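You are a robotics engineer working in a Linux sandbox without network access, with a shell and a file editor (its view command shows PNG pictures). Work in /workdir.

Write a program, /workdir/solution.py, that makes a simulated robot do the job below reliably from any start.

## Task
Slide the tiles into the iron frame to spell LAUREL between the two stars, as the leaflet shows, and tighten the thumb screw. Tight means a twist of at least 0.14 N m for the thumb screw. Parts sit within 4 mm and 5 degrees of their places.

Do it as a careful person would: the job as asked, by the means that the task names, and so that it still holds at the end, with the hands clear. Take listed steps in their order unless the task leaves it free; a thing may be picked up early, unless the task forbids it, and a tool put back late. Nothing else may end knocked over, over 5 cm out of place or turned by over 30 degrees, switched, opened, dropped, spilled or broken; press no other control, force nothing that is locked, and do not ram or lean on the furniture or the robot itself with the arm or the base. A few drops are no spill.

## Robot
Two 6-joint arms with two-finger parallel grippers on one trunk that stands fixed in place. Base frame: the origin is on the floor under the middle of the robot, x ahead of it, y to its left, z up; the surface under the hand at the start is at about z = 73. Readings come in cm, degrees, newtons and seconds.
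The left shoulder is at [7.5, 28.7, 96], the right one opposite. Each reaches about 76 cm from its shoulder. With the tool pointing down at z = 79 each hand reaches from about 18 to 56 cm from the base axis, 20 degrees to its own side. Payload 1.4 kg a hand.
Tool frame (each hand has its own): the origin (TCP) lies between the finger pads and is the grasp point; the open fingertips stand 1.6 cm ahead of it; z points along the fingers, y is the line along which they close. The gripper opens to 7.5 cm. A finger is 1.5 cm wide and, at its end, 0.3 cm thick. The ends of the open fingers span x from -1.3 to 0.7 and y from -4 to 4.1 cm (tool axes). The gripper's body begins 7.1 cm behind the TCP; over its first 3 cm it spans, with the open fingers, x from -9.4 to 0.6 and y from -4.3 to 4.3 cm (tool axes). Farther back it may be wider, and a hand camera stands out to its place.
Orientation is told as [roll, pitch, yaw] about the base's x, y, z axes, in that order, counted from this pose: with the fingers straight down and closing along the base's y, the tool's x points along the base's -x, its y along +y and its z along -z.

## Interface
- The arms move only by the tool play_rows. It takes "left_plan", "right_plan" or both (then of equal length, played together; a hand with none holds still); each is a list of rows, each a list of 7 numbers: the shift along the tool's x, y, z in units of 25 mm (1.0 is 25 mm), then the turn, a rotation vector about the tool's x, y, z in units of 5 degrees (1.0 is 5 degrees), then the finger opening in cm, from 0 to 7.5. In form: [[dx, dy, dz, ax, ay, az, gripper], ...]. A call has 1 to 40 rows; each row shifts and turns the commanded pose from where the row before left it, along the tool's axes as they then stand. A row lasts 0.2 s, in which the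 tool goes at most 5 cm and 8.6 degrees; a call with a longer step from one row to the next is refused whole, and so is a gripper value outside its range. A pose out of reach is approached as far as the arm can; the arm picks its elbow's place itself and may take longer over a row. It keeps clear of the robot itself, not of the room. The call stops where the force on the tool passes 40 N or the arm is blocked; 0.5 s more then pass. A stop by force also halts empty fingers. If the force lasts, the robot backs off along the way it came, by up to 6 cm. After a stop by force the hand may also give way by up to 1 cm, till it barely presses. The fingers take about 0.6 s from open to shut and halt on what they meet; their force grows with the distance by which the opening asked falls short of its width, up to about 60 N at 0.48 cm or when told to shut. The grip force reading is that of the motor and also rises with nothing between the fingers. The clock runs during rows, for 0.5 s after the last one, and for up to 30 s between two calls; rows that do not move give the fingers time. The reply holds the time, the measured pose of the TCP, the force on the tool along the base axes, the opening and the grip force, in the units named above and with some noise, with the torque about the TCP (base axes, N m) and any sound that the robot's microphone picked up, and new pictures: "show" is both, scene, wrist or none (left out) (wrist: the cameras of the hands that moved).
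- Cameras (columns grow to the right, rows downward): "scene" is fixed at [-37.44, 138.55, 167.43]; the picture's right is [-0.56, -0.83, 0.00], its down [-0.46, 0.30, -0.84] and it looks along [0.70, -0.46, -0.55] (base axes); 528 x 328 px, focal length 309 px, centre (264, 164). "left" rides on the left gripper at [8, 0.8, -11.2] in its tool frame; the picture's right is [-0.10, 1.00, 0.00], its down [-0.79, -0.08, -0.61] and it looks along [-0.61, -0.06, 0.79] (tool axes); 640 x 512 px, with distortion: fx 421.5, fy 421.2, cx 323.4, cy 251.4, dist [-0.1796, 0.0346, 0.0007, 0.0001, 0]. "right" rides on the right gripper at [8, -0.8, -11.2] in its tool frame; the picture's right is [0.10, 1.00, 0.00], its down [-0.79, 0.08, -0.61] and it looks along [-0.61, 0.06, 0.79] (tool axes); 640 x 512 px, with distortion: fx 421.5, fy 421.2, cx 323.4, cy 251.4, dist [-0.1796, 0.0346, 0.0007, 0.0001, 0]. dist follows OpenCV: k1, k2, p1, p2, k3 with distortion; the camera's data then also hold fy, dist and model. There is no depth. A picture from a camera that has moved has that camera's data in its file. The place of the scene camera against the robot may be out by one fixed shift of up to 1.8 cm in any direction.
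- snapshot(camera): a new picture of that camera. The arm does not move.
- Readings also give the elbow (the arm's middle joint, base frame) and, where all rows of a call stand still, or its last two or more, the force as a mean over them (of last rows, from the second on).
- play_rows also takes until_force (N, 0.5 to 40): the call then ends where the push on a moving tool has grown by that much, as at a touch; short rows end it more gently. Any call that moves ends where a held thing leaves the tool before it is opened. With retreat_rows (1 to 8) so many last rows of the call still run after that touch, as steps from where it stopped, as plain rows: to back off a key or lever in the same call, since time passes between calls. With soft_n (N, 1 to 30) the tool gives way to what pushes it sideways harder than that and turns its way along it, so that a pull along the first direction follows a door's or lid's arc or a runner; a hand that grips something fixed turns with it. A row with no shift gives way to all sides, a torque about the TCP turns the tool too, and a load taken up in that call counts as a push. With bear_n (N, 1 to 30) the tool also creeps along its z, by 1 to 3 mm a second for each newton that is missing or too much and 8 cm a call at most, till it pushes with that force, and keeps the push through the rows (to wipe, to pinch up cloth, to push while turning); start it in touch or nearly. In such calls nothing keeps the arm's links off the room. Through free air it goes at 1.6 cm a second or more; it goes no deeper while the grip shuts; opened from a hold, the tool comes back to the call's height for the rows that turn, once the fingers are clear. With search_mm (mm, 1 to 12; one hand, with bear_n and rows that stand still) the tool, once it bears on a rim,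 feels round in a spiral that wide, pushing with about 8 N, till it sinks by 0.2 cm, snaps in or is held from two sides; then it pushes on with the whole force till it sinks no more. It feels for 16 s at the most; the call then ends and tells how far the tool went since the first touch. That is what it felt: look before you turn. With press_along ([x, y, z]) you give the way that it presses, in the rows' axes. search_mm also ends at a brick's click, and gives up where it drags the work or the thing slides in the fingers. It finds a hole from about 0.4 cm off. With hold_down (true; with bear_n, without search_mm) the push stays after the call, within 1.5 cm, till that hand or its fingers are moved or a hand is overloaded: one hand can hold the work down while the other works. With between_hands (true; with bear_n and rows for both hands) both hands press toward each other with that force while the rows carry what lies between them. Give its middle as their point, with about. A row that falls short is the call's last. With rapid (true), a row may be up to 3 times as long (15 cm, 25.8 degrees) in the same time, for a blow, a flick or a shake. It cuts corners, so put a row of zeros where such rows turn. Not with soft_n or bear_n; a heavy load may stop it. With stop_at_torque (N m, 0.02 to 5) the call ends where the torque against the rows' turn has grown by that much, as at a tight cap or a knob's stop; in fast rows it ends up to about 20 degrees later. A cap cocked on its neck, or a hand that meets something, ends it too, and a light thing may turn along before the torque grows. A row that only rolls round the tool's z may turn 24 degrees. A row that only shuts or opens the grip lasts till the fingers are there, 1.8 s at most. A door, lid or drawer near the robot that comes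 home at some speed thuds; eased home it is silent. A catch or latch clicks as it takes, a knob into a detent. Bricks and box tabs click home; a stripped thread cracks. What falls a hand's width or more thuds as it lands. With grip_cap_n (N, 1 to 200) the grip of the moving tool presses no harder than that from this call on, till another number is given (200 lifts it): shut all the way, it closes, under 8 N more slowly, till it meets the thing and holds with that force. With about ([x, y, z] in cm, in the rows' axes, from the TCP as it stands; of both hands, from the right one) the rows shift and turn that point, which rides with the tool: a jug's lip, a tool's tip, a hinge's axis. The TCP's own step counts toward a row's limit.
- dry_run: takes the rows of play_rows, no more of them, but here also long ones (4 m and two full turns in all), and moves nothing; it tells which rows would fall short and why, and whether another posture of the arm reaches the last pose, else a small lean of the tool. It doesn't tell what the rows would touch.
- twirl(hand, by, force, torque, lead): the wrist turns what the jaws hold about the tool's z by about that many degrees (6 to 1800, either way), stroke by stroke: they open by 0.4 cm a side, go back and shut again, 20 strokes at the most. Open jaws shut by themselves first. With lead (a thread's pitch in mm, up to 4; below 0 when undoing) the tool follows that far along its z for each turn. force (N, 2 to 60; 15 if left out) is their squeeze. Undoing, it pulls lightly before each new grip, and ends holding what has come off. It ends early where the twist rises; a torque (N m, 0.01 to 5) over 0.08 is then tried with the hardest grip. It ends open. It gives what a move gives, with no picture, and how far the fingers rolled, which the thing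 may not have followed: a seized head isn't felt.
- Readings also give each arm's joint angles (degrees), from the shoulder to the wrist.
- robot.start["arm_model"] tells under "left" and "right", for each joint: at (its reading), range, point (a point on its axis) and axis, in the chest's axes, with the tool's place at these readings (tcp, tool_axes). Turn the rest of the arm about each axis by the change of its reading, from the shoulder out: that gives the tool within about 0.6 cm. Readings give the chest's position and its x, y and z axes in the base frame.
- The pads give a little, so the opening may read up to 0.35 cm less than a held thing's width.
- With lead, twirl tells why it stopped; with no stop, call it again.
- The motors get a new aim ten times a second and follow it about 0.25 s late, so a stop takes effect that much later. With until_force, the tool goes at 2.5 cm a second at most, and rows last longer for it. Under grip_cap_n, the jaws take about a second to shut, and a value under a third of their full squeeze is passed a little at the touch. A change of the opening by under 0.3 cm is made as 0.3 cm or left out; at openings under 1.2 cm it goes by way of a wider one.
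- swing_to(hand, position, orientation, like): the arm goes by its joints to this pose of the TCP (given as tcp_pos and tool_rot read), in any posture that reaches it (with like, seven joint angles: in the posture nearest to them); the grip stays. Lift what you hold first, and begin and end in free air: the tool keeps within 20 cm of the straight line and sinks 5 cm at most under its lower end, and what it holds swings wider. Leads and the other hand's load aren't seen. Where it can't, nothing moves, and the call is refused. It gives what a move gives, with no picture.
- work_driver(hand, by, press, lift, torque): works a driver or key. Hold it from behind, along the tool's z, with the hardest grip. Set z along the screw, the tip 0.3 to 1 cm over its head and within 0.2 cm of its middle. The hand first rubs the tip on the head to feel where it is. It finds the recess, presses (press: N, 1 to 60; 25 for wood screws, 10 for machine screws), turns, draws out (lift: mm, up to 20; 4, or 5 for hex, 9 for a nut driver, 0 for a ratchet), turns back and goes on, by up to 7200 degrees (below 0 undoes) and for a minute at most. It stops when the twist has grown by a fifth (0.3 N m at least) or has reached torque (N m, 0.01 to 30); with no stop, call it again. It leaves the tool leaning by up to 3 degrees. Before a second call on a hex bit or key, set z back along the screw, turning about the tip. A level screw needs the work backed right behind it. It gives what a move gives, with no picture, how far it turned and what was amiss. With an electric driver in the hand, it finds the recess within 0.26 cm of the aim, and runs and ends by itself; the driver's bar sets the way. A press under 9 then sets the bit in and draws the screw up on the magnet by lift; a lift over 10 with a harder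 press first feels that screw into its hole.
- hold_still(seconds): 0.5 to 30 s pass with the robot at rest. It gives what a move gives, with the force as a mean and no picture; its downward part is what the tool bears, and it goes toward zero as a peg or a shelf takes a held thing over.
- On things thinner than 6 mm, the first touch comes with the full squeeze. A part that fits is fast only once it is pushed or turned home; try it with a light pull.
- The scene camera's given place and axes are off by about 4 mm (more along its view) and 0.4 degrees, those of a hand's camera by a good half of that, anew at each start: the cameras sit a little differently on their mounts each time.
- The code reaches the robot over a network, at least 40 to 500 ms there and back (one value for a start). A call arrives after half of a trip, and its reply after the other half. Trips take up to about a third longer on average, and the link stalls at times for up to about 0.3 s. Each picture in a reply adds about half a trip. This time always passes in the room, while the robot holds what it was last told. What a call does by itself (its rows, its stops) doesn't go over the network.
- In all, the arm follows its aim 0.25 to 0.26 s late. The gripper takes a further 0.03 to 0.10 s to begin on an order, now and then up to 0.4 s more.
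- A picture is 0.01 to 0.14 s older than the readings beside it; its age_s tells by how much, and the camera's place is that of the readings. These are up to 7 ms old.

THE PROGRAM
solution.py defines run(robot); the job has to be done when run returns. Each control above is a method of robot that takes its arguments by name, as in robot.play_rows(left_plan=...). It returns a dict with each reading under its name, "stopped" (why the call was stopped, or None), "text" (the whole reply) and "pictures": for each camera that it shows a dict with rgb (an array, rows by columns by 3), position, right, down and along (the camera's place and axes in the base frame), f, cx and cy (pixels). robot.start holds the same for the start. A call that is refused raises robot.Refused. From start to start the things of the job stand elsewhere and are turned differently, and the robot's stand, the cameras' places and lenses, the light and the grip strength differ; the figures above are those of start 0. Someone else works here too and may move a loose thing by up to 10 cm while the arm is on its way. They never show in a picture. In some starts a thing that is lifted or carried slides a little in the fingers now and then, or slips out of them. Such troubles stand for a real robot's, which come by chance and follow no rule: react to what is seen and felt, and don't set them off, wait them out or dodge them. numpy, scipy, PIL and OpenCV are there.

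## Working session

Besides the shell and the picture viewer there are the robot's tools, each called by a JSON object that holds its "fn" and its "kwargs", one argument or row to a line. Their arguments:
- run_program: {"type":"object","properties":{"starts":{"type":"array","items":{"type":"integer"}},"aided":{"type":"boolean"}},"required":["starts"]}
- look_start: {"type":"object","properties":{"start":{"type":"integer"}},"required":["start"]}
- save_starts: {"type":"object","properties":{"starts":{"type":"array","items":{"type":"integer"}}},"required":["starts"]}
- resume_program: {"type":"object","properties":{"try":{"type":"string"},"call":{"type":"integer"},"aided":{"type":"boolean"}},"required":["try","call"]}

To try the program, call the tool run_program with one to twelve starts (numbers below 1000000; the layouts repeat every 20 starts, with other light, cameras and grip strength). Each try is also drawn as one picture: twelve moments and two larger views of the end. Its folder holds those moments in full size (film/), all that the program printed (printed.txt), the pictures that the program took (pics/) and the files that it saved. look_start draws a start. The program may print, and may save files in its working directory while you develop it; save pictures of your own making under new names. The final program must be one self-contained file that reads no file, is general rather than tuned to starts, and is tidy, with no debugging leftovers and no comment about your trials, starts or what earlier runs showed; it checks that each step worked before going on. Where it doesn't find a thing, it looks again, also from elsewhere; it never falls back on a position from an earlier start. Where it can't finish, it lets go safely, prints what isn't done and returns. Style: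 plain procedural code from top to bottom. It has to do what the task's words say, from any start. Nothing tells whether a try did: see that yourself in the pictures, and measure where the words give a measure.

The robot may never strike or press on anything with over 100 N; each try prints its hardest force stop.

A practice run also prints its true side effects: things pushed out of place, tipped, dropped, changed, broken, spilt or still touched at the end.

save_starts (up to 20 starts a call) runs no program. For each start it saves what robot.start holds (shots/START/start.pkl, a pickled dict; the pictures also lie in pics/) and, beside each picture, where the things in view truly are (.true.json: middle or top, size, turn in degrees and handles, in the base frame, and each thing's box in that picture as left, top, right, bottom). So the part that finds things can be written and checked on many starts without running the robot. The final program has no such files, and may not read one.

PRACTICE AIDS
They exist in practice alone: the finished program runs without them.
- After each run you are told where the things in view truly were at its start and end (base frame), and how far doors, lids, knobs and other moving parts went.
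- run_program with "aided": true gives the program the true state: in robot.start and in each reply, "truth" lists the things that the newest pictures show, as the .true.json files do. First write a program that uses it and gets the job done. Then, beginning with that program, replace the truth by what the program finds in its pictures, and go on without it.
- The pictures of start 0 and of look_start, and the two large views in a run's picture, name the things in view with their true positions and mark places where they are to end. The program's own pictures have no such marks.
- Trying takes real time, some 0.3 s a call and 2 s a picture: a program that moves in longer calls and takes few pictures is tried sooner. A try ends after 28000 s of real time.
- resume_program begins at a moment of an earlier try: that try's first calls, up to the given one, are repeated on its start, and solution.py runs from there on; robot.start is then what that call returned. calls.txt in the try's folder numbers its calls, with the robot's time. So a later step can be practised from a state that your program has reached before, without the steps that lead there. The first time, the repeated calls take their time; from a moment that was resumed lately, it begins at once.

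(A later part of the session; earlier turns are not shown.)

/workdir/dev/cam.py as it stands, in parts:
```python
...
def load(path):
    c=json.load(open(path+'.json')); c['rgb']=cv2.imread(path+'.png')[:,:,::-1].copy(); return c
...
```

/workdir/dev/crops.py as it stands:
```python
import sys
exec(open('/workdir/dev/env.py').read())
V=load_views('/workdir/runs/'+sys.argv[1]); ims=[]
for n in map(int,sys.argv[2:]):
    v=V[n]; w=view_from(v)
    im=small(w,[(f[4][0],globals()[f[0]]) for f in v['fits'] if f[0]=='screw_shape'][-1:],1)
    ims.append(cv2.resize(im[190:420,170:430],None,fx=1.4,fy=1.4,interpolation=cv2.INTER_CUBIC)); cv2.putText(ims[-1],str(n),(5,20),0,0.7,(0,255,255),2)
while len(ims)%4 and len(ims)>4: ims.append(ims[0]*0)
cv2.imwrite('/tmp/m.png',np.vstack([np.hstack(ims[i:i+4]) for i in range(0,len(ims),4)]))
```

View /workdir/start0/pics/000_scene.png

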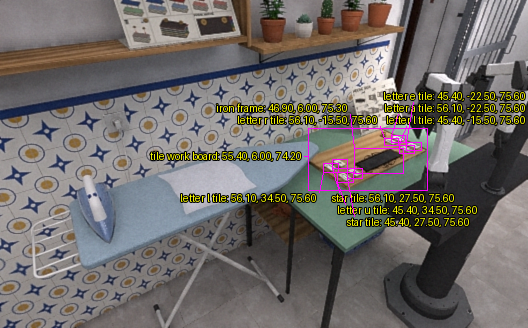

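```bash
cd /workdir/runs && ls 022_start12 026_start12 | head -40; for r in 020 021 022 023 026 027; do echo "=== $r"; cut -c1-330 ${r}_start12/printed.txt | head -70; done
```

```text
022_start12:
calls.pkl
calls.txt
film
film.png
job.pkl
moves.pkl
pics
printed.txt
solution.py
views.pkl

026_start12:
calls.pkl
calls.txt
film
film.png
job.pkl
moves.pkl
pics
printed.txt
solution.py
views.pkl
=== 020
[2 485s] screw None hand-in-screw None w 5.0 s:0.46/34 [([64.4, -24.0, 76.1], -90.0, 0, [74.9, 77.3])]
EXCEPTION Traceback (most recent call last):
  File "solution.py", line 1058, in run
    (globals().get('experiment') or _run)(_Proxy(robot))
    ~~~~~~~~~~~~~~~~~~~~~~~~~~~~~~~~~~~~~^^^^^^^^^^^^^^^
  File "solution.py", line 1092, in experiment
    screw = at(*see(screw, 30)[1][0], yaw=10)
                ~~~~~~~~~~~~~~~~~^^^
TypeError: 'NoneType' object is not subscriptable

[2 485s] END
=== 021
[2 484s] screw (64.38 -24.32 75.14 | -0.1 2.5 10.0) hand-in-screw (-2.40 0.07 3.74 | 0.0 -37.6 -0.5) w 5.0 s:0.89/66 [([64.4, -24.0, 76.1], -90.0, 0, [74.9, 77.3])]
[4 487s] screw (64.35 -24.04 75.03 | 0.1 2.2 10.0) hand-in-screw (-0.36 -0.33 1.25 | -0.2 -37.2 0.1) w 5.0 s:0.81/60 [([64.4, -24.0, 76.1], -90.0, 0, [74.9, 77.3])]
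[6 488s] screw (64.40 -23.90 75.04 | -0.2 2.0 10.0) hand-in-screw (-0.11 -0.33 1.29 | 0.1 -37.5 -0.5) w 5.0 s:0.80/59 [([64.4, -24.0, 76.1], -90.0, 0, [74.9, 77.3])]
[8 490s] screw (64.40 -23.91 75.07 | -0.5 2.1 10.0) hand-in-screw (-0.10 -0.25 1.27 | 0.6 -37.6 -0.4) w 5.0 s:0.81/60 [([64.4, -24.0, 76.1], -90.0, 0, [74.9, 77.3])]
[12 494s] screw (64.07 -24.08 77.31 | 0.4 2.2 9.9) hand-in-screw (-0.35 -0.03 1.27 | -0.0 -36.0 0.0) w 2.67 s:0.92/68 [([63.9, -24.0, 78.2], -90.0, 2, [77.0, 79.5])]
[14 499s] screw in hole (-0.25 -0.50 1.63 | 0.4 1.4 39.6) hole [-0.06 -2.55 -0.7 ] handz 77.90 F [-0.7, -1.0, 0.6] s:0.85/63 t:0.96/72 [([46.7, -13.6, 77.9], -62.0, 1, [76.7, 79.2])]
[16 500s] screw in hole (-0.18 -0.27 0.91 | 0.3 0.4 39.7) hole [-0.06 -2.55 -0.7 ] handz 77.19 F [0.0, -0.7, -0.2] s:0.89/66 t:0.93/64 [([46.7, -13.4, 77.2], -62.0, 1, [76.0, 78.5])]
OFFSET (0, 0)
[19 503s] screw in hole (0.18 0.23 0.21 | -0.1 -6.4 39.9) hole False handz 76.44 F [0.3, -0.5, 2.1] s:0.68/50 t:0.97/62 [([47.1, -13.0, 76.5], -61.0, 13, [74.9, 78.0])]
   took 1.8 ['right_wrist_force: [-0.7, -0.3, 2.8]', 'right_mean force: [-0.39, -0.85, 2.8]', 'right_grip_force: 51.5']
[22 506s] screw in hole (0.30 0.35 0.18 | 0.1 -9.3 40.0) hole False handz 76.48 F [0.7, 0.1, 0.5] s:0.77/57 t:0.94/60 [([47.1, -13.0, 76.5], -61.0, 13, [74.9, 78.0])]
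   took 17.6 ['right_wrist_force: [0.0, -0.9, 4.7]', 'right_mean force: [-1.32, -1.71, 4.5]', 'right_grip_force: 50.3', 'the right tool went since the first touch: [0.1, -0.01, -0.08]']
[25 524s] screw in hole (0.59 0.31 0.10 | -1.4 -11.8 39.3) hole False handz 76.41 F [-0.4, -0.8, 2.1] s:0.70/52 t:0.94/61 [([47.3, -13.0, 76.4], -62.0, 14, [74.9, 78.0])]
OFFSET (0.15, 0)
[29 529s] screw in hole (0.23 -0.05 0.11 | -0.1 0.6 40.0) hole False handz 76.39 F [-0.8, -1.1, 1.5] s:0.81/60 t:0.94/62 [([47.1, -13.2, 76.4], -61.0, 2, [75.1, 77.7])]
   took 1.9 ['right_wrist_force: [-1.0, -1.3, 2.9]', 'right_mean force: [-1.34, -1.04, 2.76]', 'right_grip_force: 51.6']
[32 531s] screw in hole (0.20 -0.09 0.13 | -0.5 0.8 40.0) hole False handz 76.47 F [0.6, 0.2, 0.3] s:0.82/61 t:1.00/66 [([47.1, -13.2, 76.4], -61.0, 2, [75.1, 77.7])]
   took 18.2 ['right_wrist_force: [-0.5, 0.2, 3.4]', 'right_mean force: [-0.75, -0.59, 4.08]', 'right_grip_force: 51.0', 'the right tool went since the first touch: [0.03, 0.01, -0.02]']
[35 550s] screw in hole (0.47 0.11 0.16 | 0.2 -2.3 41.8) hole False handz 76.43 F [-0.5, -0.1, 1.1] s:0.84/62 t:0.92/59 [([47.4, -13.0, 76.4], -59.0, 5, [75.1, 77.8])]
OFFSET (0, -0.15)
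[39 555s] screw in hole (0.21 -0.35 0.15 | 0.0 0.6 40.2) hole False handz 76.40 F [-1.0, -0.5, 2.0] s:0.80/59 t:0.87/59 [([47.2, -13.5, 76.4], -61.0, 2, [75.1, 77.7])]
   took 1.8 ['right_wrist_force: [-0.9, -0.4, 2.5]', 'right_mean force: [-0.75, -0.74, 3.15]', 'right_grip_force: 51.4']
[42 557s] screw in hole (0.21 -0.36 0.15 | 0.1 0.4 40.2) hole False handz 76.45 F [0.9, 0.0, -0.3] s:0.70/52 t:0.96/65 [([47.2, -13.4, 76.4], -61.0, 2, [75.1, 77.7])]
   took 18.1 ['right_wrist_force: [1.2, -0.7, 3.2]', 'right_mean force: [-0.66, -0.67, 4.09]', 'right_grip_force: 51.4', 'the right tool went since the first touch: [-0.06, 0.51, -0.02]']
[45 576s] screw in hole (0.46 0.16 0.14 | -2.5 -1.7 40.1) hole False handz 76.42 F [-0.9, -0.2, 2.8] s:0.77/57 t:0.98/62 [([47.3, -12.9, 76.4], -61.0, 5, [75.1, 77.8])]
OFFSET (-0.15, 0)
[49 580s] screw in hole (0.07 0.06 -0.12 | 0.1 2.2 40.0) hole False handz 76.27 F [-0.3, 0.1, 2.2] s:0.82/61 t:0.93/64 [([46.9, -13.1, 76.2], -61.0, 0, [75.0, 77.4])]
   took 1.8 ['right_wrist_force: [-0.8, -0.5, 3.0]', 'right_mean force: [-1.55, -0.75, 2.68]', 'right_grip_force: 50.8']
[52 583s] screw in hole (0.06 0.05 -0.12 | -0.0 2.9 40.1) hole False handz 76.31 F [-1.1, -0.3, 0.3] s:0.85/63 t:0.97/67 [([46.9, -13.1, 76.2], -61.0, 0, [75.0, 77.4])]
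OFFSET (0.1, -0.3)
[56 588s] screw in hole (0.15 -0.46 0.11 | -0.7 -0.1 40.1) hole False handz 76.42 F [-0.8, -0.9, 0.9] s:0.76/56 t:0.97/62 [([46.9, -13.6, 76.4], -61.0, 3, [75.1, 77.7])]
   took 1.9 ['right_wrist_force: [-0.3, -0.8, 2.7]', 'right_mean force: [-1.19, -0.39, 2.51]', 'right_grip_force: 50.5']
[59 590s] screw in hole (0.18 -0.43 0.10 | -0.9 -0.5 40.1) hole False handz 76.46 F [-0.4, -0.5, 0.6] s:0.80/59 t:0.95/61 [([46.9, -13.6, 76.4], -61.0, 3, [75.1, 77.7])]
   took 17.6 ['right_wrist_force: [-0.5, -0.3, 4.4]', 'right_mean force: [-0.24, -0.34, 4.25]', 'right_grip_force: 51.2', 'the right tool went since the first touch: [-0.15, -0.01, -0.02]']
[62 609s] screw in hole (0.18 -0.38 0.11 | -1.0 -2.3 39.5) hole False handz 76.44 F [-1.6, 0.2, 0.5] s:0.69/51 t:0.98/63 [([46.9, -13.5, 76.4], -61.0, 4, [75.1, 77.8])]
[63 610s] END
=== 022
[2 484s] screw (64.43 -24.31 75.08 | -0.3 2.2 10.0) hand-in-screw (-2.46 0.04 3.84 | 0.2 -37.5 -0.5) w 5.0 s:0.80/72 [([64.4, -24.0, 76.1], -90.0, 0, [74.9, 77.3])]
[4 487s] screw (64.49 -24.13 75.03 | -0.5 1.6 10.0) hand-in-screw (-0.34 -0.24 1.11 | 0.4 -36.5 -0.2) w 5.0 s:0.69/65 [([64.4, -24.0, 76.1], -90.0, 0, [74.9, 77.3])]
[5 488s]    creep 1 [-0.07 -0.25 -0.03] -> [-0.03 -0.06  0.04]
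[6 488s] screw (64.44 -23.96 75.04 | -0.6 1.5 10.0) hand-in-screw (-0.24 -0.24 1.17 | 0.7 -36.5 -0.5) w 5.0 s:0.65/62 [([64.4, -24.0, 76.1], -90.0, 0, [74.9, 77.3])]
[7 489s]    creep 1 [ 0.03 -0.23  0.03] -> [ 0.07 -0.06 -0.04]
[8 489s] screw (64.44 -23.91 75.03 | -0.3 1.6 10.0) hand-in-screw (-0.18 -0.12 1.12 | 0.4 -36.8 -0.4) w 5.0 s:0.73/69 [([64.4, -24.0, 76.1], -90.0, 0, [74.9, 77.3])]
[11 492s] screw (64.14 -24.09 77.38 | 0.9 2.2 9.9) hand-in-screw (-0.26 -0.04 0.98 | -1.0 -36.4 0.5) w 2.67 s:0.82/77 [([64.0, -24.1, 78.3], -89.0, 2, [77.0, 79.6])]
[13 498s]  screw in hole (-0.18 -0.41 1.85 | 0.4 0.3 39.5) held (-0.36 0.06 -0.94 | 1.3 36.1 0.1) hole [-0.06 -2.55 -0.7 ] hand [ 46.52 -13.36  77.8 ] F [-1.7, -0.2, 0.3] [0.0, 0.03, 0.0] s:0.73/69 t:0.90/80 [([46.8, -13.5, 78.1], -62.0, 1, [76.9, 79.4])]
[15 499s]  screw in hole (-0.22 -0.18 0.75 | 0.4 0.8 39.8) held (-0.34 0.07 -0.96 | 1.5 35.9 0.1) hole [-0.06 -2.58 -0.7 ] hand [ 46.52 -13.2   76.73] F [-2.1, -1.3, -0.1] [0.01, 0.05, 0.0] s:0.72/67 t:0.92/61 [([46.8, -13.3, 77.0], -62.0, 1, [75.8, 78.3])]
[26 508s]    creep 10 [-0.06 -0.09  0.39] -> [-0.15  0.02 -0.14]
[27 508s]  screw in hole (-0.11 -0.02 0.33 | -0.2 0.4 40.2) held (-0.34 0.06 -0.97 | 1.2 36.1 0.1) hole False hand [ 46.58 -13.01  76.29] F [1.1, 0.3, 1.3] [0.01, 0.02, 0.01] s:0.73/68 t:0.88/56 [([46.9, -13.1, 76.6], -61.0, 1, [75.4, 77.9])]
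[37 517s]    creep 10 [-0.11 -0.01  0.03] -> [-0.08  0.06 -0.05]
[38 517s]  screw in hole (0.12 0.32 0.12 | -1.4 -2.4 40.0) held (-0.27 0.00 -1.08 | -0.5 33.7 0.1) hole False hand [ 46.61 -12.94  76.21] F [-1.0, -0.9, 0.2] [-0.01, 0.01, -0.02] s:0.67/62 t:0.97/61 [([46.9, -12.9, 76.5], -63.0, 5, [75.1, 77.8])]
[46 523s]    creep 8 [ 0.08  0.31 -0.08] -> [-0.03 -0.03 -0.01]
[47 523s]  screw in hole (-0.20 -0.07 0.23 | 0.4 0.7 40.0) held (-0.32 0.01 -1.03 | -0.1 34.2 0.1) hole False hand [ 46.5  -13.28  76.28] F [-0.5, 0.1, -0.8] [0.0, -0.06, 0.02] s:0.76/71 t:0.97/60 [([46.8, -13.2, 76.5], -62.0, 2, [75.2, 77.8])]
[57 532s]    creep 10 [-0.19 -0.06  0.33] -> [0.15 0.07 0.17]
[58 532s] DOWN screw in hole (0.41 0.09 0.05 | -0.4 -0.8 40.0) held (-0.23 0.01 -1.13 | -0.5 33.5 0.1) hole False hand [ 46.83 -13.14  76.12] F [-1.9, -0.6, 0.6] [-0.03, -0.1, 0.01] s:0.75/68 t:0.97/63 [([47.2, -13.2, 76.4], -62.0, 3, [75.1, 77.7])]
[64 538s]    creep 4 [-0.1   0.    0.24] -> [ 0.   -0.02 -0.01]
[65 538s]  screw in hole (-0.18 0.02 0.41 | -0.1 4.8 40.8) held (-0.41 0.01 -1.13 | -0.6 38.2 0.0) hole False hand [ 46.43 -13.23  76.51] F [-2.4, 0.0, -0.7] [0.0, 0.01, 0.0] s:0.64/61 t:1.00/64 [([46.7, -13.2, 76.7], -60.0, 3, [75.4, 78.0])]
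[73 544s]    creep 8 [-0.1   0.08  0.14] -> [ 0.04 -0.01 -0.01]
[74 544s]  screw in hole (-0.05 -0.11 0.16 | -0.2 0.2 39.8) held (-0.48 -0.01 -1.05 | -0.7 38.5 0.0) hole False hand [ 46.57 -13.32  76.36] F [-0.5, -0.2, -1.5] [-0.04, 0.01, -0.03] s:0.59/57 t:0.89/58 [([46.8, -13.4, 76.5], -62.0, 2, [75.2, 77.7])]
[78 548s]    creep 4 [-0.06 -0.1  -0.02] -> [-0.01  0.01 -0.03]
[79 548s]  screw in hole (0.01 0.01 0.12 | -0.3 -2.2 40.0) held (-0.51 -0.01 -1.04 | -0.7 36.3 0.0) hole False hand [ 46.61 -13.21  76.35] F [-1.0, 0.3, -1.0] [0.02, -0.02, -0.01] s:0.67/63 t:0.91/58 [([46.9, -13.2, 76.4], -60.0, 5, [75.0, 77.7])]
[89 556s]    creep 10 [-0.03 -0.01  0.21] -> [0.15 0.09 0.17]
[90 556s] DOWN screw in hole (0.36 0.05 0.10 | 0.6 -0.8 39.7) held (-0.41 0.01 -1.16 | -0.1 35.7 0.0) hole False hand [ 46.79 -13.1   76.31] F [-0.7, -1.2, 1.4] [-0.02, 0.03, 0.07] s:0.70/64 t:0.97/65 [([47.2, -13.2, 76.4], -60.0, 3, [75.1, 77.7])]
[102 567s]    creep 10 [ 0.05 -0.08  0.17] -> [-0.03 -0.03 -0.03]
[103 567s]  screw in hole (-0.14 0.17 0.45 | -0.1 -0.0 40.3) held (-0.40 0.00 -1.18 | -0.4 35.6 0.0) hole False hand [ 46.41 -13.15  76.63] F [0.4, 0.0, 0.5] [-0.04, -0.01, 0.0] s:0.74/69 t:0.98/63 [([46.7, -13.0, 76.8], -59.0, 2, [75.5, 78.0])]
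[113 576s]    creep 10 [-0.14  0.17  0.15] -> [-0.05 -0.09 -0.03]
[114 576s]  screw in hole (-0.05 -0.18 0.16 | -0.2 -0.1 39.9) held (-0.40 -0.00 -1.19 | -0.6 35.3 0.0) hole False hand [ 46.49 -13.41  76.45] F [-0.4, -0.2, -2.8] [0.0, -0.01, -0.02] s:0.84/79 t:1.00/63 [([46.8, -13.4, 76.5], -60.0, 2, [75.2, 77.7])]
[122 582s]    creep 8 [-0.06 -0.17 -0.02] -> [-0.01  0.03 -0.  ]
[123 582s]  screw in hole (0.30 0.22 0.17 | 0.5 -8.8 40.1) held (-0.15 0.02 -1.36 | 0.1 26.6 0.2) hole False hand [ 46.55 -13.2   76.47] F [2.5, 0.9, -1.2] [-0.02, -0.01, -0.02] s:0.75/64 t:0.95/61 [([47.0, -13.1, 76.5], -59.0, 11, [75.0, 78.0])]
[126 585s]    creep 3 [0.17 0.08 0.19] -> [ 0.01  0.03 -0.03]
[127 585s] DOWN screw in hole (0.13 0.15 -0.17 | 0.4 1.7 40.1) held (-0.12 0.05 -1.48 | 0.8 28.4 0.2) hole False hand [ 46.4  -13.25  76.26] F [2.5, 0.1, -1.6] [0.0, 0.19, 0.03] s:0.81/70 t:0.97/71 [([46.8, -13.2, 76.2], -60.0, 0, [75.0, 77.5])]
[127 585s] END
=== 023
[1 0s]  screw in hole (0.16 0.20 -0.19 | 0.8 1.4 40.1) held (-0.07 0.07 -1.54 | 1.2 28.1 0.2) hole False hand [ 46.43 -13.3   76.26] F [3.1, 0.6, -1.1] [-0.02, 0.17, -0.03] s:0.76/65 t:0.97/72 [([46.8, -13.2, 76.2], -60.0, 0, [75.0, 77.5])]
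    t: 587.2 / right_tcp_pos: [46.21, -13.0, 78.14] / right_tool_rot: [1.5, -27.6, 22.8] / right_wrist_force: [0.1, -0.6, 3.6] / right_still pressing with: 4 / right_torque: [-0.15, 0.02, 0.03] / right_width: 2.65 / right_grip_force: 51.1
[3 587s] turn 15 screw in hole (0.13 0.08 -0.13 | -0.2 0.8 26.1) held (-0.11 0.02 -1.46 | -0.0 27.5 0.1) hole False hand [ 46.39 -13.1   76.27] F [0.1, -0.6, 3.6] [-0.15, 0.02, 0.03] s:0.86/74 t:0.99/72 [([46.8, -13.2, 76.2], -74.0, 0, [75.0, 77.4])]
    t: 589.0 / right_tcp_pos: [46.16, -12.82, 78.09] / right_tool_rot: [1.7, -27.9, 7.4] / right_wrist_force: [-2.1, -1.8, 3.3] / right_still pressing with: 4 / right_torque: [0.02, 0.11, 0.03] / right_width: 2.65 / right_grip_force: 50.7
[5 589s] turn 30 screw in hole (0.20 0.09 -0.15 | 0.1 -0.0 10.7) held (-0.06 0.04 -1.54 | 0.3 27.4 0.1) hole False hand [ 46.38 -12.97  76.31] F [-2.1, -1.8, 3.3] [0.02, 0.11, 0.03] s:0.80/69 t:0.96/71 [([46.8, -13.2, 76.2], -89.0, 0, [75.0, 77.4])]
    t: 590.8 / right_tcp_pos: [46.2, -12.68, 78.07] / right_tool_rot: [1.9, -27.3, -7.6] / right_wrist_force: [-1.6, -1.3, 5.3] / right_still pressing with: 4 / right_torque: [0.1, 0.06, 0.03] / right_width: 2.65 / right_grip_force: 51.4
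[7 591s] turn 45 screw in hole (0.07 0.05 -0.12 | -0.4 1.3 -4.3) held (-0.16 0.01 -1.40 | -0.3 28.6 0.2) hole False hand [ 46.41 -12.89  76.38] F [-1.6, -1.3, 5.3] [0.1, 0.06, 0.03] s:0.79/67 t:0.98/81 [([46.8, -13.2, 76.2], -104.0, 0, [75.0, 77.4])]
    t: 592.6 / right_tcp_pos: [46.25, -12.5, 78.03] / right_tool_rot: [2.1, -27.0, -22.5] / right_wrist_force: [-3.7, -1.7, 3.7] / right_still pressing with: 4 / right_torque: [0.04, 0.01, 0.06] / right_width: 2.65 / right_grip_force: 50.8
[9 593s] turn 60 screw in hole (0.04 0.06 -0.09 | 0.0 0.9 -19.2) held (-0.16 0.02 -1.40 | -0.1 28.3 0.2) hole False hand [ 46.46 -12.77  76.44] F [-3.7, -1.7, 3.7] [0.04, 0.01, 0.06] s:0.76/66 t:0.97/94 [([46.8, -13.2, 76.2], -119.0, 0, [75.0, 77.4])]
    t: 594.5 / right_tcp_pos: [46.4, -12.38, 78.02] / right_tool_rot: [1.9, -26.3, -37.7] / right_wrist_force: [-1.4, -1.3, 4.8] / right_still pressing with: 4 / right_torque: [0.0, 0.02, 0.02] / right_width: 2.65 / right_grip_force: 50.7
[11 594s] turn 75 screw in hole (-0.04 0.14 -0.04 | 0.6 1.3 -34.7) held (-0.21 0.03 -1.32 | 0.5 28.4 0.2) hole False hand [ 46.57 -12.71  76.52] F [-1.4, -1.3, 4.8] [0.0, 0.02, 0.02] s:0.87/76 t:0.98/101 [([46.8, -13.2, 76.2], -134.0, 0, [75.0, 77.4])]
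    t: 596.3 / right_tcp_pos: [46.52, -12.29, 77.97] / right_tool_rot: [1.7, -26.1, -52.6] / right_wrist_force: [-2.9, -2.7, 3.0] / right_still pressing with: 4 / right_torque: [0.01, -0.01, 0.04] / right_width: 2.65 / right_grip_force: 51.4
[13 596s] turn 90 screw in hole (0.10 0.04 -0.11 | 0.8 -0.1 -49.8) held (-0.11 0.03 -1.43 | 0.6 27.2 0.1) hole False hand [ 46.65 -12.67  76.54] F [-2.9, -2.7, 3.0] [0.01, -0.01, 0.04] s:0.72/62 t:0.91/102 [([46.8, -13.2, 76.2], -149.0, 0, [75.0, 77.4])]
    t: 598.1 / right_tcp_pos: [46.66, -12.26, 77.94] / right_tool_rot: [1.3, -25.9, -67.6] / right_wrist_force: [-4.0, -3.8, 3.0] / right_still pressing with: 4 / right_torque: [0.2, -0.32, 0.03] / right_width: 2.65 / right_grip_force: 50.8
[15 598s] turn 105 screw in hole (0.10 0.04 -0.12 | 0.8 0.7 -65.1) held (-0.15 0.03 -1.39 | 0.6 28.0 0.2) hole False hand [ 46.74 -12.67  76.57] F [-4.0, -3.8, 3.0] [0.2, -0.32, 0.03] s:0.74/64 t:0.91/110 [([46.8, -13.2, 76.2], -164.0, 0, [75.0, 77.4])]
    t: 600.0 / right_tcp_pos: [46.8, -12.29, 77.89] / right_tool_rot: [0.9, -26.2, -81.7] / right_wrist_force: [-3.9, -2.7, 3.2] / right_still pressing with: 4 / right_torque: [-0.01, -0.21, 0.04] / right_width: 2.67 / right_grip_force: 50.8
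[17 600s] turn 120 screw in hole (0.06 0.17 -0.06 | 0.7 1.8 -79.3) held (-0.27 0.02 -1.22 | 0.5 29.7 0.2) hole False hand [ 46.82 -12.73  76.57] F [-3.9, -2.7, 3.2] [-0.01, -0.21, 0.04] s:0.81/71 t:0.86/108 [([46.8, -13.2, 76.2], -178.0, 0, [75.0, 77.4])]
[20 602s] open screw in hole (0.08 0.10 -0.09 | 0.9 1.5 -79.4) held (-0.14 -0.05 -1.17 | 0.5 29.6 0.2) hole False hand [ 46.83 -12.83  76.54] F [1.5, 0.9, 1.3] [0.01, 0.03, -0.02] s:0.70/63 t:0.88/106 [([46.8, -13.2, 76.2], -178.0, 0, [75.0, 77.4])]
[20 602s] END
=== 026
[3 634s]  in hole [ 0.1   0.03 -0.03] hand [-0.5  -0.21  3.91] yaw 100 w 4.16 F [2.8, 1.5, -0.3] [-0.03, -0.01, -0.06] s:0.83/74 t:0.86/73 [([46.8, -13.2, 76.2], -178.0, 0, [75.0, 77.4])]
[5 636s]   aim in hole [ 0.04  0.22 -0.15] hand [-0.54 -0.28  1.67] yaw 100 w 4.16 F [0.2, -0.2, 0.7] [-0.02, 0.05, 0.03] s:0.82/67 t:0.70/43 [([46.8, -13.2, 76.2], -178.0, 0, [75.0, 77.4])]
[7 637s]   aim in hole [ 0.01  0.29 -0.11] hand [-0.51 -0.14  1.37] yaw 100 w 4.16 F [1.9, 0.2, -0.8] [-0.02, 0.03, 0.04] s:0.91/74 t:0.72/43 [([46.8, -13.2, 76.2], -178.0, 0, [75.0, 77.4])]
   gripped 2.73 11.1 [0.04, -0.08, 0.03]
[10 646s] STROKE 0 True in hole [-0.01  0.16 -0.02] hand [-0.5   0.01  1.25] yaw -65 w 2.73 F [1.5, -0.6, 0.9] [-0.04, -0.04, 0.08] s:0.93/75 t:0.92/105 [([46.8, -13.2, 76.2], 18.0, 0, [74.9, 77.4])]
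[14 654s]   aim in hole [-0.37  0.14 -0.48] hand [-0.39 -0.32  1.5 ] yaw 100 w 4.21 F [0.6, -0.4, -1.3] [0.04, 0.05, 0.0] s:0.79/65 t:0.75/43 [([46.8, -13.2, 76.2], 18.0, 0, [74.9, 77.4])]
[16 655s]   aim in hole [-0.32 -0.96 -0.9 ] hand [-0.26 -0.17  1.49] yaw 100 w 4.21 F [-3.8, -1.0, 1.0] [-0.03, -0.04, 0.03] s:0.73/60 t:0.72/47 [([46.8, -13.2, 76.2], 18.0, 0, [74.9, 77.4])]
[18 656s]   aim in hole [-0.14 -2.89 -0.66] hand [-0.5  -0.26  1.58] yaw 100 w 4.21 F [0.7, 1.2, 0.6] [-0.03, 0.05, -0.03] s:0.80/66 t:0.73/54 [([46.8, -13.2, 76.2], 18.0, 0, [74.9, 77.4])]
   gripped 2.7 11.3 [-0.02, 0.05, -0.01]
[21 665s] STROKE 1 True in hole [-0.12 -3.33  0.15] hand [-0.66  0.01  1.66] yaw -65 w 2.73 F [1.1, 0.3, 0.8] [0.03, -0.06, 0.05] s:0.85/69 t:0.82/88 [([46.9, -13.2, 76.1], -146.0, 0, [74.9, 77.3])]
[25 672s]   aim in hole [ 0.17 -1.92 -0.19] hand [-0.85 -0.23  1.66] yaw 100 w 4.21 F [1.9, 0.8, -0.1] [-0.03, 0.0, -0.04] s:0.82/67 t:0.71/46 [([46.9, -13.2, 76.1], -146.0, 0, [74.9, 77.3])]
[27 674s]   aim in hole [ 0.2 -1.9 -0.2] hand [-0.46 -0.24  1.65] yaw 100 w 4.21 F [-3.7, -1.1, -0.3] [0.02, -0.03, 0.01] s:0.79/65 t:0.71/47 [([46.9, -13.2, 76.1], -146.0, 0, [74.9, 77.3])]
[29 675s]   aim in hole [-0.01 -3.04 -0.58] hand [-0.42 -0.19  1.37] yaw 100 w 4.21 F [1.1, -0.2, 0.4] [0.04, 0.01, 0.0] s:0.78/64 t:0.72/55 [([46.9, -13.2, 76.1], -146.0, 0, [74.9, 77.3])]
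   gripped 2.7 10.9 [0.0, 0.04, -0.01]
[32 684s] STROKE 2 True in hole [-0.1  -3.35  0.06] hand [-0.45  0.01  1.36] yaw -64 w 2.7 F [-2.0, -2.8, 0.1] [0.05, -0.08, 0.04] s:0.94/75 t:0.83/85 [([46.9, -13.2, 76.1], 51.0, 0, [74.8, 77.3])]
[36 692s]   aim in hole [-0.19 -2.68 -0.88] hand [-0.5  -0.22  1.65] yaw 100 w 4.21 F [1.8, 0.6, -0.6] [-0.02, 0.05, -0.06] s:0.76/62 t:0.74/55 [([46.9, -13.2, 76.1], 51.0, 0, [74.8, 77.3])]
[38 693s]   aim in hole [-0.17 -2.64 -0.9 ] hand [-0.63 -0.09  1.57] yaw 100 w 4.21 F [0.3, -0.2, -0.2] [0.03, 0.04, -0.02] s:0.88/72 t:0.73/55 [([46.9, -13.2, 76.1], 51.0, 0, [74.8, 77.3])]
   gripped 2.7 11.9 [0.0, 0.03, 0.03]
[41 701s] STROKE 3 True in hole [-0.06 -3.35 -0.06] hand [-0.7   0.01  1.45] yaw -65 w 2.7 F [-1.8, -1.3, -0.6] [0.01, -0.04, 0.03] s:0.91/74 t:0.82/89 [([46.8, -13.2, 76.0], -113.0, 0, [74.8, 77.2])]
[45 709s]   aim in hole [-0.18 -2.64 -0.94] hand [-0.54 -0.15  1.55] yaw 100 w 4.21 F [-0.8, -0.3, -0.6] [0.0, 0.01, -0.02] s:0.89/73 t:0.73/54 [([46.8, -13.2, 76.0], -113.0, 0, [74.8, 77.2])]
   gripped 2.73 6.8 [0.03, -0.03, -0.02]
[48 718s] STROKE 4 True in hole [-0.06 -3.33 -0.08] hand [-0.54  0.    1.63] yaw -64 w 2.73 F [0.5, -0.6, -0.2] [0.03, -0.12, 0.03] s:0.91/73 t:0.82/87 [([46.8, -13.2, 76.0], 84.0, 0, [74.7, 77.2])]
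[52 726s]   aim in hole [-0.18 -2.63 -1.02] hand [-0.51 -0.51  1.78] yaw 100 w 4.24 F [-0.1, 0.2, 0.3] [0.02, 0.04, -0.02] s:0.68/56 t:0.76/56 [([46.8, -13.2, 76.0], 84.0, 0, [74.7, 77.2])]
[54 727s]   aim in hole [-0.09 -2.75 -0.9 ] hand [-0.45 -0.32  1.43] yaw 100 w 4.24 F [1.5, 0.9, -0.2] [0.04, 0.0, 0.0] s:0.83/67 t:0.74/54 [([46.8, -13.2, 76.0], 84.0, 0, [74.7, 77.2])]
[56 728s]   aim in hole [-0.11 -2.71 -0.95] hand [-0.52 -0.2   1.48] yaw 100 w 4.24 F [-0.2, -0.3, -0.5] [0.02, -0.03, 0.01] s:0.74/61 t:0.74/55 [([46.8, -13.2, 76.0], 84.0, 0, [74.7, 77.2])]
   gripped 2.75 5.7 [0.02, -0.03, 0.06]
[59 736s] STROKE 5 True in hole [-0.05 -3.31 -0.13] hand [-0.39 -0.01  1.55] yaw -65 w 2.75 F [0.8, 0.2, -0.2] [-0.02, -0.02, 0.04] s:0.95/76 t:0.84/86 [([46.9, -13.2, 75.9], -79.0, 0, [74.7, 77.1])]
[63 744s]   aim in hole [ 0.59 -4.39  0.45] hand [-0.29 -0.27  1.43] yaw 100 w 4.24 F [-2.0, -1.1, 1.8] [0.0, 0.01, 0.01] s:0.78/64 t:0.97/77 [([46.9, -13.2, 75.9], -79.0, 0, [74.7, 77.1])]
[65 745s]   aim in hole [ 0.57 -4.36  0.4 ] hand [-0.34 -0.14  1.37] yaw 100 w 4.24 F [-1.4, -0.5, 0.2] [0.01, 0.0, -0.04] s:0.80/66 t:0.94/76 [([46.9, -13.2, 75.9], -79.0, 0, [74.7, 77.1])]
   gripped 2.7 12.0 [0.01, -0.04, 0.02]
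[68 754s] STROKE 6 True in hole [ 0.95 -4.11  0.94] hand [-0.44 -0.    1.44] yaw -65 w 2.7 F [3.5, 0.5, 0.2] [-0.03, 0.05, 0.04] s:0.90/73 t:0.23/19 [([46.9, -13.1, 75.9], 117.0, 0, [74.7, 77.1])]
[72 762s]   aim in hole [ 0.54 -4.33  0.33] hand [-0.66 -0.04  1.54] yaw 100 w 4.21 F [0.9, 0.1, -0.6] [-0.02, 0.0, -0.01] s:0.78/64 t:0.96/76 [([46.9, -13.1, 75.9], 117.0, 0, [74.7, 77.1])]
   gripped 2.7 11.5 [-0.04, 0.04, 0.03]
[75 771s] STROKE 7 True in hole [ 0.9  -4.28  0.87] hand [-0.61  0.01  1.78] yaw -64 w 2.7 F [-0.7, 0.3, 0.0] [0.0, 0.03, 0.1] s:0.94/75 t:0.21/18 [([46.9, -13.1, 75.8], -41.0, 0, [74.6, 77.1])]
[79 778s]   aim in hole [ 0.69 -4.57  0.49] hand [-0.48 -0.39  1.79] yaw 100 w 4.21 F [0.7, 0.2, 0.6] [0.03, 0.04, 0.02] s:0.78/64 t:0.96/77 [([46.9, -13.1, 75.8], -41.0, 0, [74.6, 77.1])]
[81 780s]   aim in hole [ 0.78 -4.72  0.6 ] hand [-0.54 -0.14  1.61] yaw 100 w 4.21 F [-3.1, -1.4, 1.3] [0.05, -0.01, 0.03] s:0.87/71 t:0.99/80 [([46.9, -13.1, 75.8], -41.0, 0, [74.6, 77.1])]
   gripped 2.73 10.7 [0.05, 0.01, 0.03]
[83 786s] REPLY play_rows stopped in row 8 (right hand): the torque grew by the amount asked; the commanded pose is now the measured one 
[85 786s] STROKE 8 False in hole [-0.09 -3.81 -0.14] hand [-0.26 -0.01  1.45] yaw 64 w 2.73 F [-0.2, 0.4, -0.2] [0.01, -0.07, 0.02] s:0.78/64 t:0.90/66 [([46.9, -13.1, 75.8], -47.0, 0, [74.6, 77.1])]
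[87 790s] END
=== 027
[2 791s]   aim in hole [ 0.5  -4.23  0.22] hand [-0.52 -0.27  1.58] yaw 100 w 4.21 F [1.5, 0.6, -0.5] [-0.03, -0.04, -0.03] s:0.74/61 t:0.97/77 [([46.9, -13.1, 75.8], -47.0, 0, [74.6, 77.1])]
[4 792s]   aim in hole [ 0.67 -4.54  0.45] hand [-0.43 -0.09  1.54] yaw 100 w 4.21 F [2.7, 0.9, -0.6] [0.0, 0.01, -0.02] s:0.77/63 t:0.97/77 [([46.9, -13.1, 75.8], -47.0, 0, [74.6, 77.1])]
   gripped 2.67 51.4 [0.06, -0.13, -0.08]
0 True aim 99.3 yaw 99.8 [0.02, -0.16, 0.1] [-1.9, -1.4, -0.7] [([46.9, -13.1, 75.8], -47.0, 0, [74.6, 77.1])] []
1 True aim 98.3 yaw 99.4 [0.03, -0.06, 0.19] [1.4, -0.4, 0.4] [([46.9, -13.1, 75.8], -48.0, 0, [74.6, 77.1])] []
2 True aim 97.3 yaw 98.6 [0.04, -0.06, 0.16] [1.1, -0.9, -0.5] [([46.9, -13.1, 75.8], -48.0, 0, [74.6, 77.1])] []
3 True aim 96.3 yaw 97.7 [0.03, -0.14, 0.26] [1.2, 0.4, -0.3] [([46.9, -13.1, 75.8], -49.0, 0, [74.6, 77.1])] []
4 True aim 95.3 yaw 96.7 [0.06, -0.19, 0.26] [0.5, -0.1, -0.4] [([46.9, -13.1, 75.8], -50.0, 0, [74.6, 77.1])] []
5 True aim 94.2 yaw 95.9 [0.04, -0.19, 0.19] [0.6, -0.4, -0.6] [([46.9, -13.1, 75.8], -51.0, 0, [74.6, 77.1])] []
6 True aim 93.2 yaw 94.8 [0.03, -0.19, 0.19] [1.3, 0.0, 0.6] [([46.9, -13.1, 75.8], -52.0, 0, [74.6, 77.1])] []
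7 True aim 92.2 yaw 93.8 [0.02, -0.06, 0.21] [-1.2, -1.1, -0.2] [([46.9, -13.1, 75.8], -53.0, 0, [74.6, 77.1])] []
8 True aim 91.2 yaw 93.0 [0.03, -0.07, 0.28] [1.9, 0.2, -0.4] [([46.9, -13.1, 75.8], -54.0, 0, [74.6, 77.1])] []
9 True aim 90.2 yaw 92.2 [0.06, -0.09, 0.27] [-0.1, -0.4, -0.6] [([46.9, -13.1, 75.8], -55.0, 0, [74.6, 77.1])] []
10 True aim 89.2 yaw 91.1 [0.06, -0.06, 0.29] [-0.6, -1.5, -0.8] [([46.9, -13.1, 75.8], -56.0, 0, [74.6, 77.1])] []
11 True aim 88.2 yaw 90.2 [0.02, -0.1, 0.3] [2.6, 1.2, -0.1] [([46.9, -13.1, 75.8], -57.0, 0, [74.6, 77.1])] []
12 True aim 86.2 yaw 88.0 [0.03, 0.03, 0.28] [-0.2, 0.0, 0.3] [([46.8, -13.1, 75.8], -59.0, 0, [74.6, 77.1])] []
13 True aim 84.2 yaw 87.0 [-0.05, 0.14, 0.4] [2.9, -0.9, 0.3] [([46.8, -13.1, 75.8], -60.0, 0, [74.6, 77.1])] []
14 True aim 82.2 yaw 85.8 [-0.02, 0.02, 0.53] [0.9, -0.5, -0.6] [([46.8, -13.1, 75.8], -60.0, 0, [74.6, 77.0])] []
15 True aim 80.1 yaw 83.2 [-0.01, 0.14, 0.43] [0.6, -0.8, 0.0] [([46.8, -13.1, 75.8], -60.0, 0, [74.6, 77.1])] []
16 True aim 78.1 yaw 81.1 [-0.03, 0.11, 0.42] [0.6, -0.5, 0.5] [([46.8, -13.1, 75.8], -60.0, 0, [74.6, 77.1])] []
17 True aim 76.1 yaw 78.9 [0.02, 0.12, 0.34] [1.5, -1.1, 0.0] [([46.8, -13.1, 75.8], -60.0, 0, [74.6, 77.1])] []
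18 True aim 74.1 yaw 76.4 [0.0, -0.02, 0.29] [0.5, 0.5, 0.5] [([46.8, -13.1, 75.8], -60.0, 0, [74.6, 77.0])] []
19 True aim 72.1 yaw 74.5 [0.03, 0.01, 0.31] [2.8, -0.1, 0.7] [([46.8, -13.1, 75.8], -60.0, 0, [74.6, 77.0])] []
20 True aim 70.1 yaw 72.8 [0.02, 0.06, 0.42] [0.7, 0.5, 0.1] [([46.8, -13.1, 75.8], -60.0, 0, [74.6, 77.0])] []
21 True aim 68.0 yaw 71.4 [0.02, 0.0, 0.51] [1.8, 0.1, -0.3] [([46.8, -13.1, 75.8], -60.0, 0, [74.6, 77.0])] []
[([46.8, -13.1, 75.8], -60.0, 0, [74.6, 77.0])]
[51 825s] END
```

```bash
cd /workdir/runs && for r in 022 023 026; do echo "=== $r"; awk '/^def experiment/{f=1} f' ${r}_start12/solution.py | head -70; done; cat 014_start12/calls.txt | tail -8; python - <<'E'
import pickle
j=pickle.load(open('/workdir/runs/014_start12/job.pkl','rb'))
print(j.keys(), j['screw'], j['frame'], j['placed'])
E
```

```text
=== 022
def experiment(robot):
    job = resumed(robot, '014_start12')
    arm = take_arm(job, "right")
    screw = at(64.4, -24, 74.9, yaw=10)
    grasp = at(-0.2, 0, 1.15, pitch=-35)
    arm["grip"] = 5
    travel(arm, backed_off(chain(screw, grasp)), CLEAR + 1)
    def see(guess, search):
        view = look(arm); s = fit_screw(view, guess, search, 2.0, arm['width'] < 3)
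        _say('screw', _f(s), 'hand-in-screw', _f(s and seen_from(s, arm['pose'])), 'w', arm['width'], _lastfit(), tr())
        return s
    screw = at(*see(screw, 30)[0], yaw=10)
    move(arm, backed_off(chain(screw, grasp), 1.8), chain(screw, grasp), pace=1.0)
    for _ in range(3):
        screw = at(*(see(screw, 12) or screw)[0], yaw=10)
        if np.abs(arm["pose"][0] - chain(screw, grasp)[0]).max() < 0.15: break
        creep(arm, chain(screw, grasp), tolerance=0.1)
    set_grip(arm, 0, grip_cap_n=50)
    rise(arm, 3)
    held = seen_from(arm['pose'], see(chain(arm['pose'], undo(grasp)), 12) or chain(arm['pose'], undo(grasp)))
    YAW = 40
    st = dict(held=held, star=chain(job['frame'], at(0, home_of(7), TILE_THICKNESS)), hole=at(0, HOLE[1] - home_of(7), -TILE_THICKNESS))
    travel(arm, goal_of(st, 2.0, YAW), CARRY + 1.5, pace=2)
    measure(job, st, True)
    move(arm, goal_of(st, 1.2, YAW), pace=0.8); measure(job, st, True)
    move(arm, goal_of(st, 0.8, YAW), pace=0.5)
    for k in range(3):
        for h in (0.45, 0.3, 0.18):
            creep(arm, goal_of(st, h, YAW)); m = measure(job, st)
        creep(arm, goal_of(st, -0.1, YAW), tolerance=0.08); m = measure(job, st, tag='DOWN')
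        if k < 2: rise(arm, 1.0); move(arm, goal_of(st, 0.8, YAW), pace=0.5)
    save(job, st=st)
=== 023
def experiment(robot):
    job = resumed(robot, '022_start12'); st = job['st']; arm = job['right']
    measure(job, st)
    down = [float(v) for v in FLIP @ arm['pose'][1].T @ -UP]
    tip = FLIP @ st['held'][0] + FINGERTIP
    for k in range(8):
        rows = [[0, 0, 0, *(np.array(down) * 0.75), 0]] * 4 + [[0] * 7]
        r = robot.play_rows(right_plan=[[float(v) for v in row] for row in rows], about=[float(v) for v in tip], bear_n=4, press_along=down, hold_down=True)
        take_readings(arm, r); say_text(r)
        measure(job, st, tag='turn %d' % (15 * k + 15))
    reset_aim(arm)
    set_grip(arm, 4.2)
    measure(job, st, tag='open')
    save(job, st=st)
=== 026
def experiment(robot):
    job = resumed(robot, '024_start12'); st = job['st']; arm = job['right']; screw = job['screw']
    grasp = chain(at(z=SCREW_MIDDLE, pitch=-10), at(-0.5, 0, -0.2))
    arm['grip'] = 4.2
    rise(arm, 2)
    screw = at(*screw[0], yaw=100)
    move(arm, backed_off(chain(screw, grasp), 2), pace=2)
    screw = at(*see(job, st, screw, 30)[0], yaw=100)
    for k in range(9):
        for _ in range(3):
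            move(arm, chain(screw, grasp), pace=1.0, touching=True)
            screw = at(*(see(job, st, screw, 20, '  aim') or screw)[0], yaw=100)
            if np.abs(arm["pose"][0] - chain(screw, grasp)[0]).max() < 0.2: break
        set_grip(arm, 0, grip_cap_n=8)
        print('   gripped', arm['width'], arm['reply']['right_grip_force'], arm['reply']['right_torque'])
        done = spin(arm, screw[0], 165, stop_at_torque=0.15)
        see(job, st, screw, 20, 'STROKE %d %s' % (k, done))
        set_grip(arm, 4.2)
        spin(arm, screw[0], angles_of(arm['pose'][1])[2] - 100, step=8)
        if not done: break
    save(job, st=st, screw=screw)
275 472.7 s play_rows
276 472.8 s snapshot
277 474.8 s play_rows
278 477.0 s play_rows
279 477.1 s snapshot
280 478.5 s play_rows
281 480.5 s play_rows
282 480.6 s snapshot
dict_keys(['left', 'right', 'tiles', 'frame', 'screw', 'placed']) (array([ 67.46954104, -24.29141609,  73.75264512]), array([[ 9.99998002e-01,  8.00374785e-06,  1.99918903e-03],
       [-2.22637426e-06,  9.99995824e-01, -2.88984409e-03],
       [-1.99920381e-03,  2.88983387e-03,  9.99993826e-01]])) (array([ 46.96690072, -14.19181294,  75.23028094]), array([[ 0.99921832,  0.03953173,  0.        ],
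       [-0.03953173,  0.99921832,  0.        ],
       [ 0.        ,  0.        ,  1.        ]])) 8
```

```bash
cd /workdir/runs && python /workdir/dev/crops.py 022_start12 2 4 8 11 15 27 58 127
```

```text
(no output)
```

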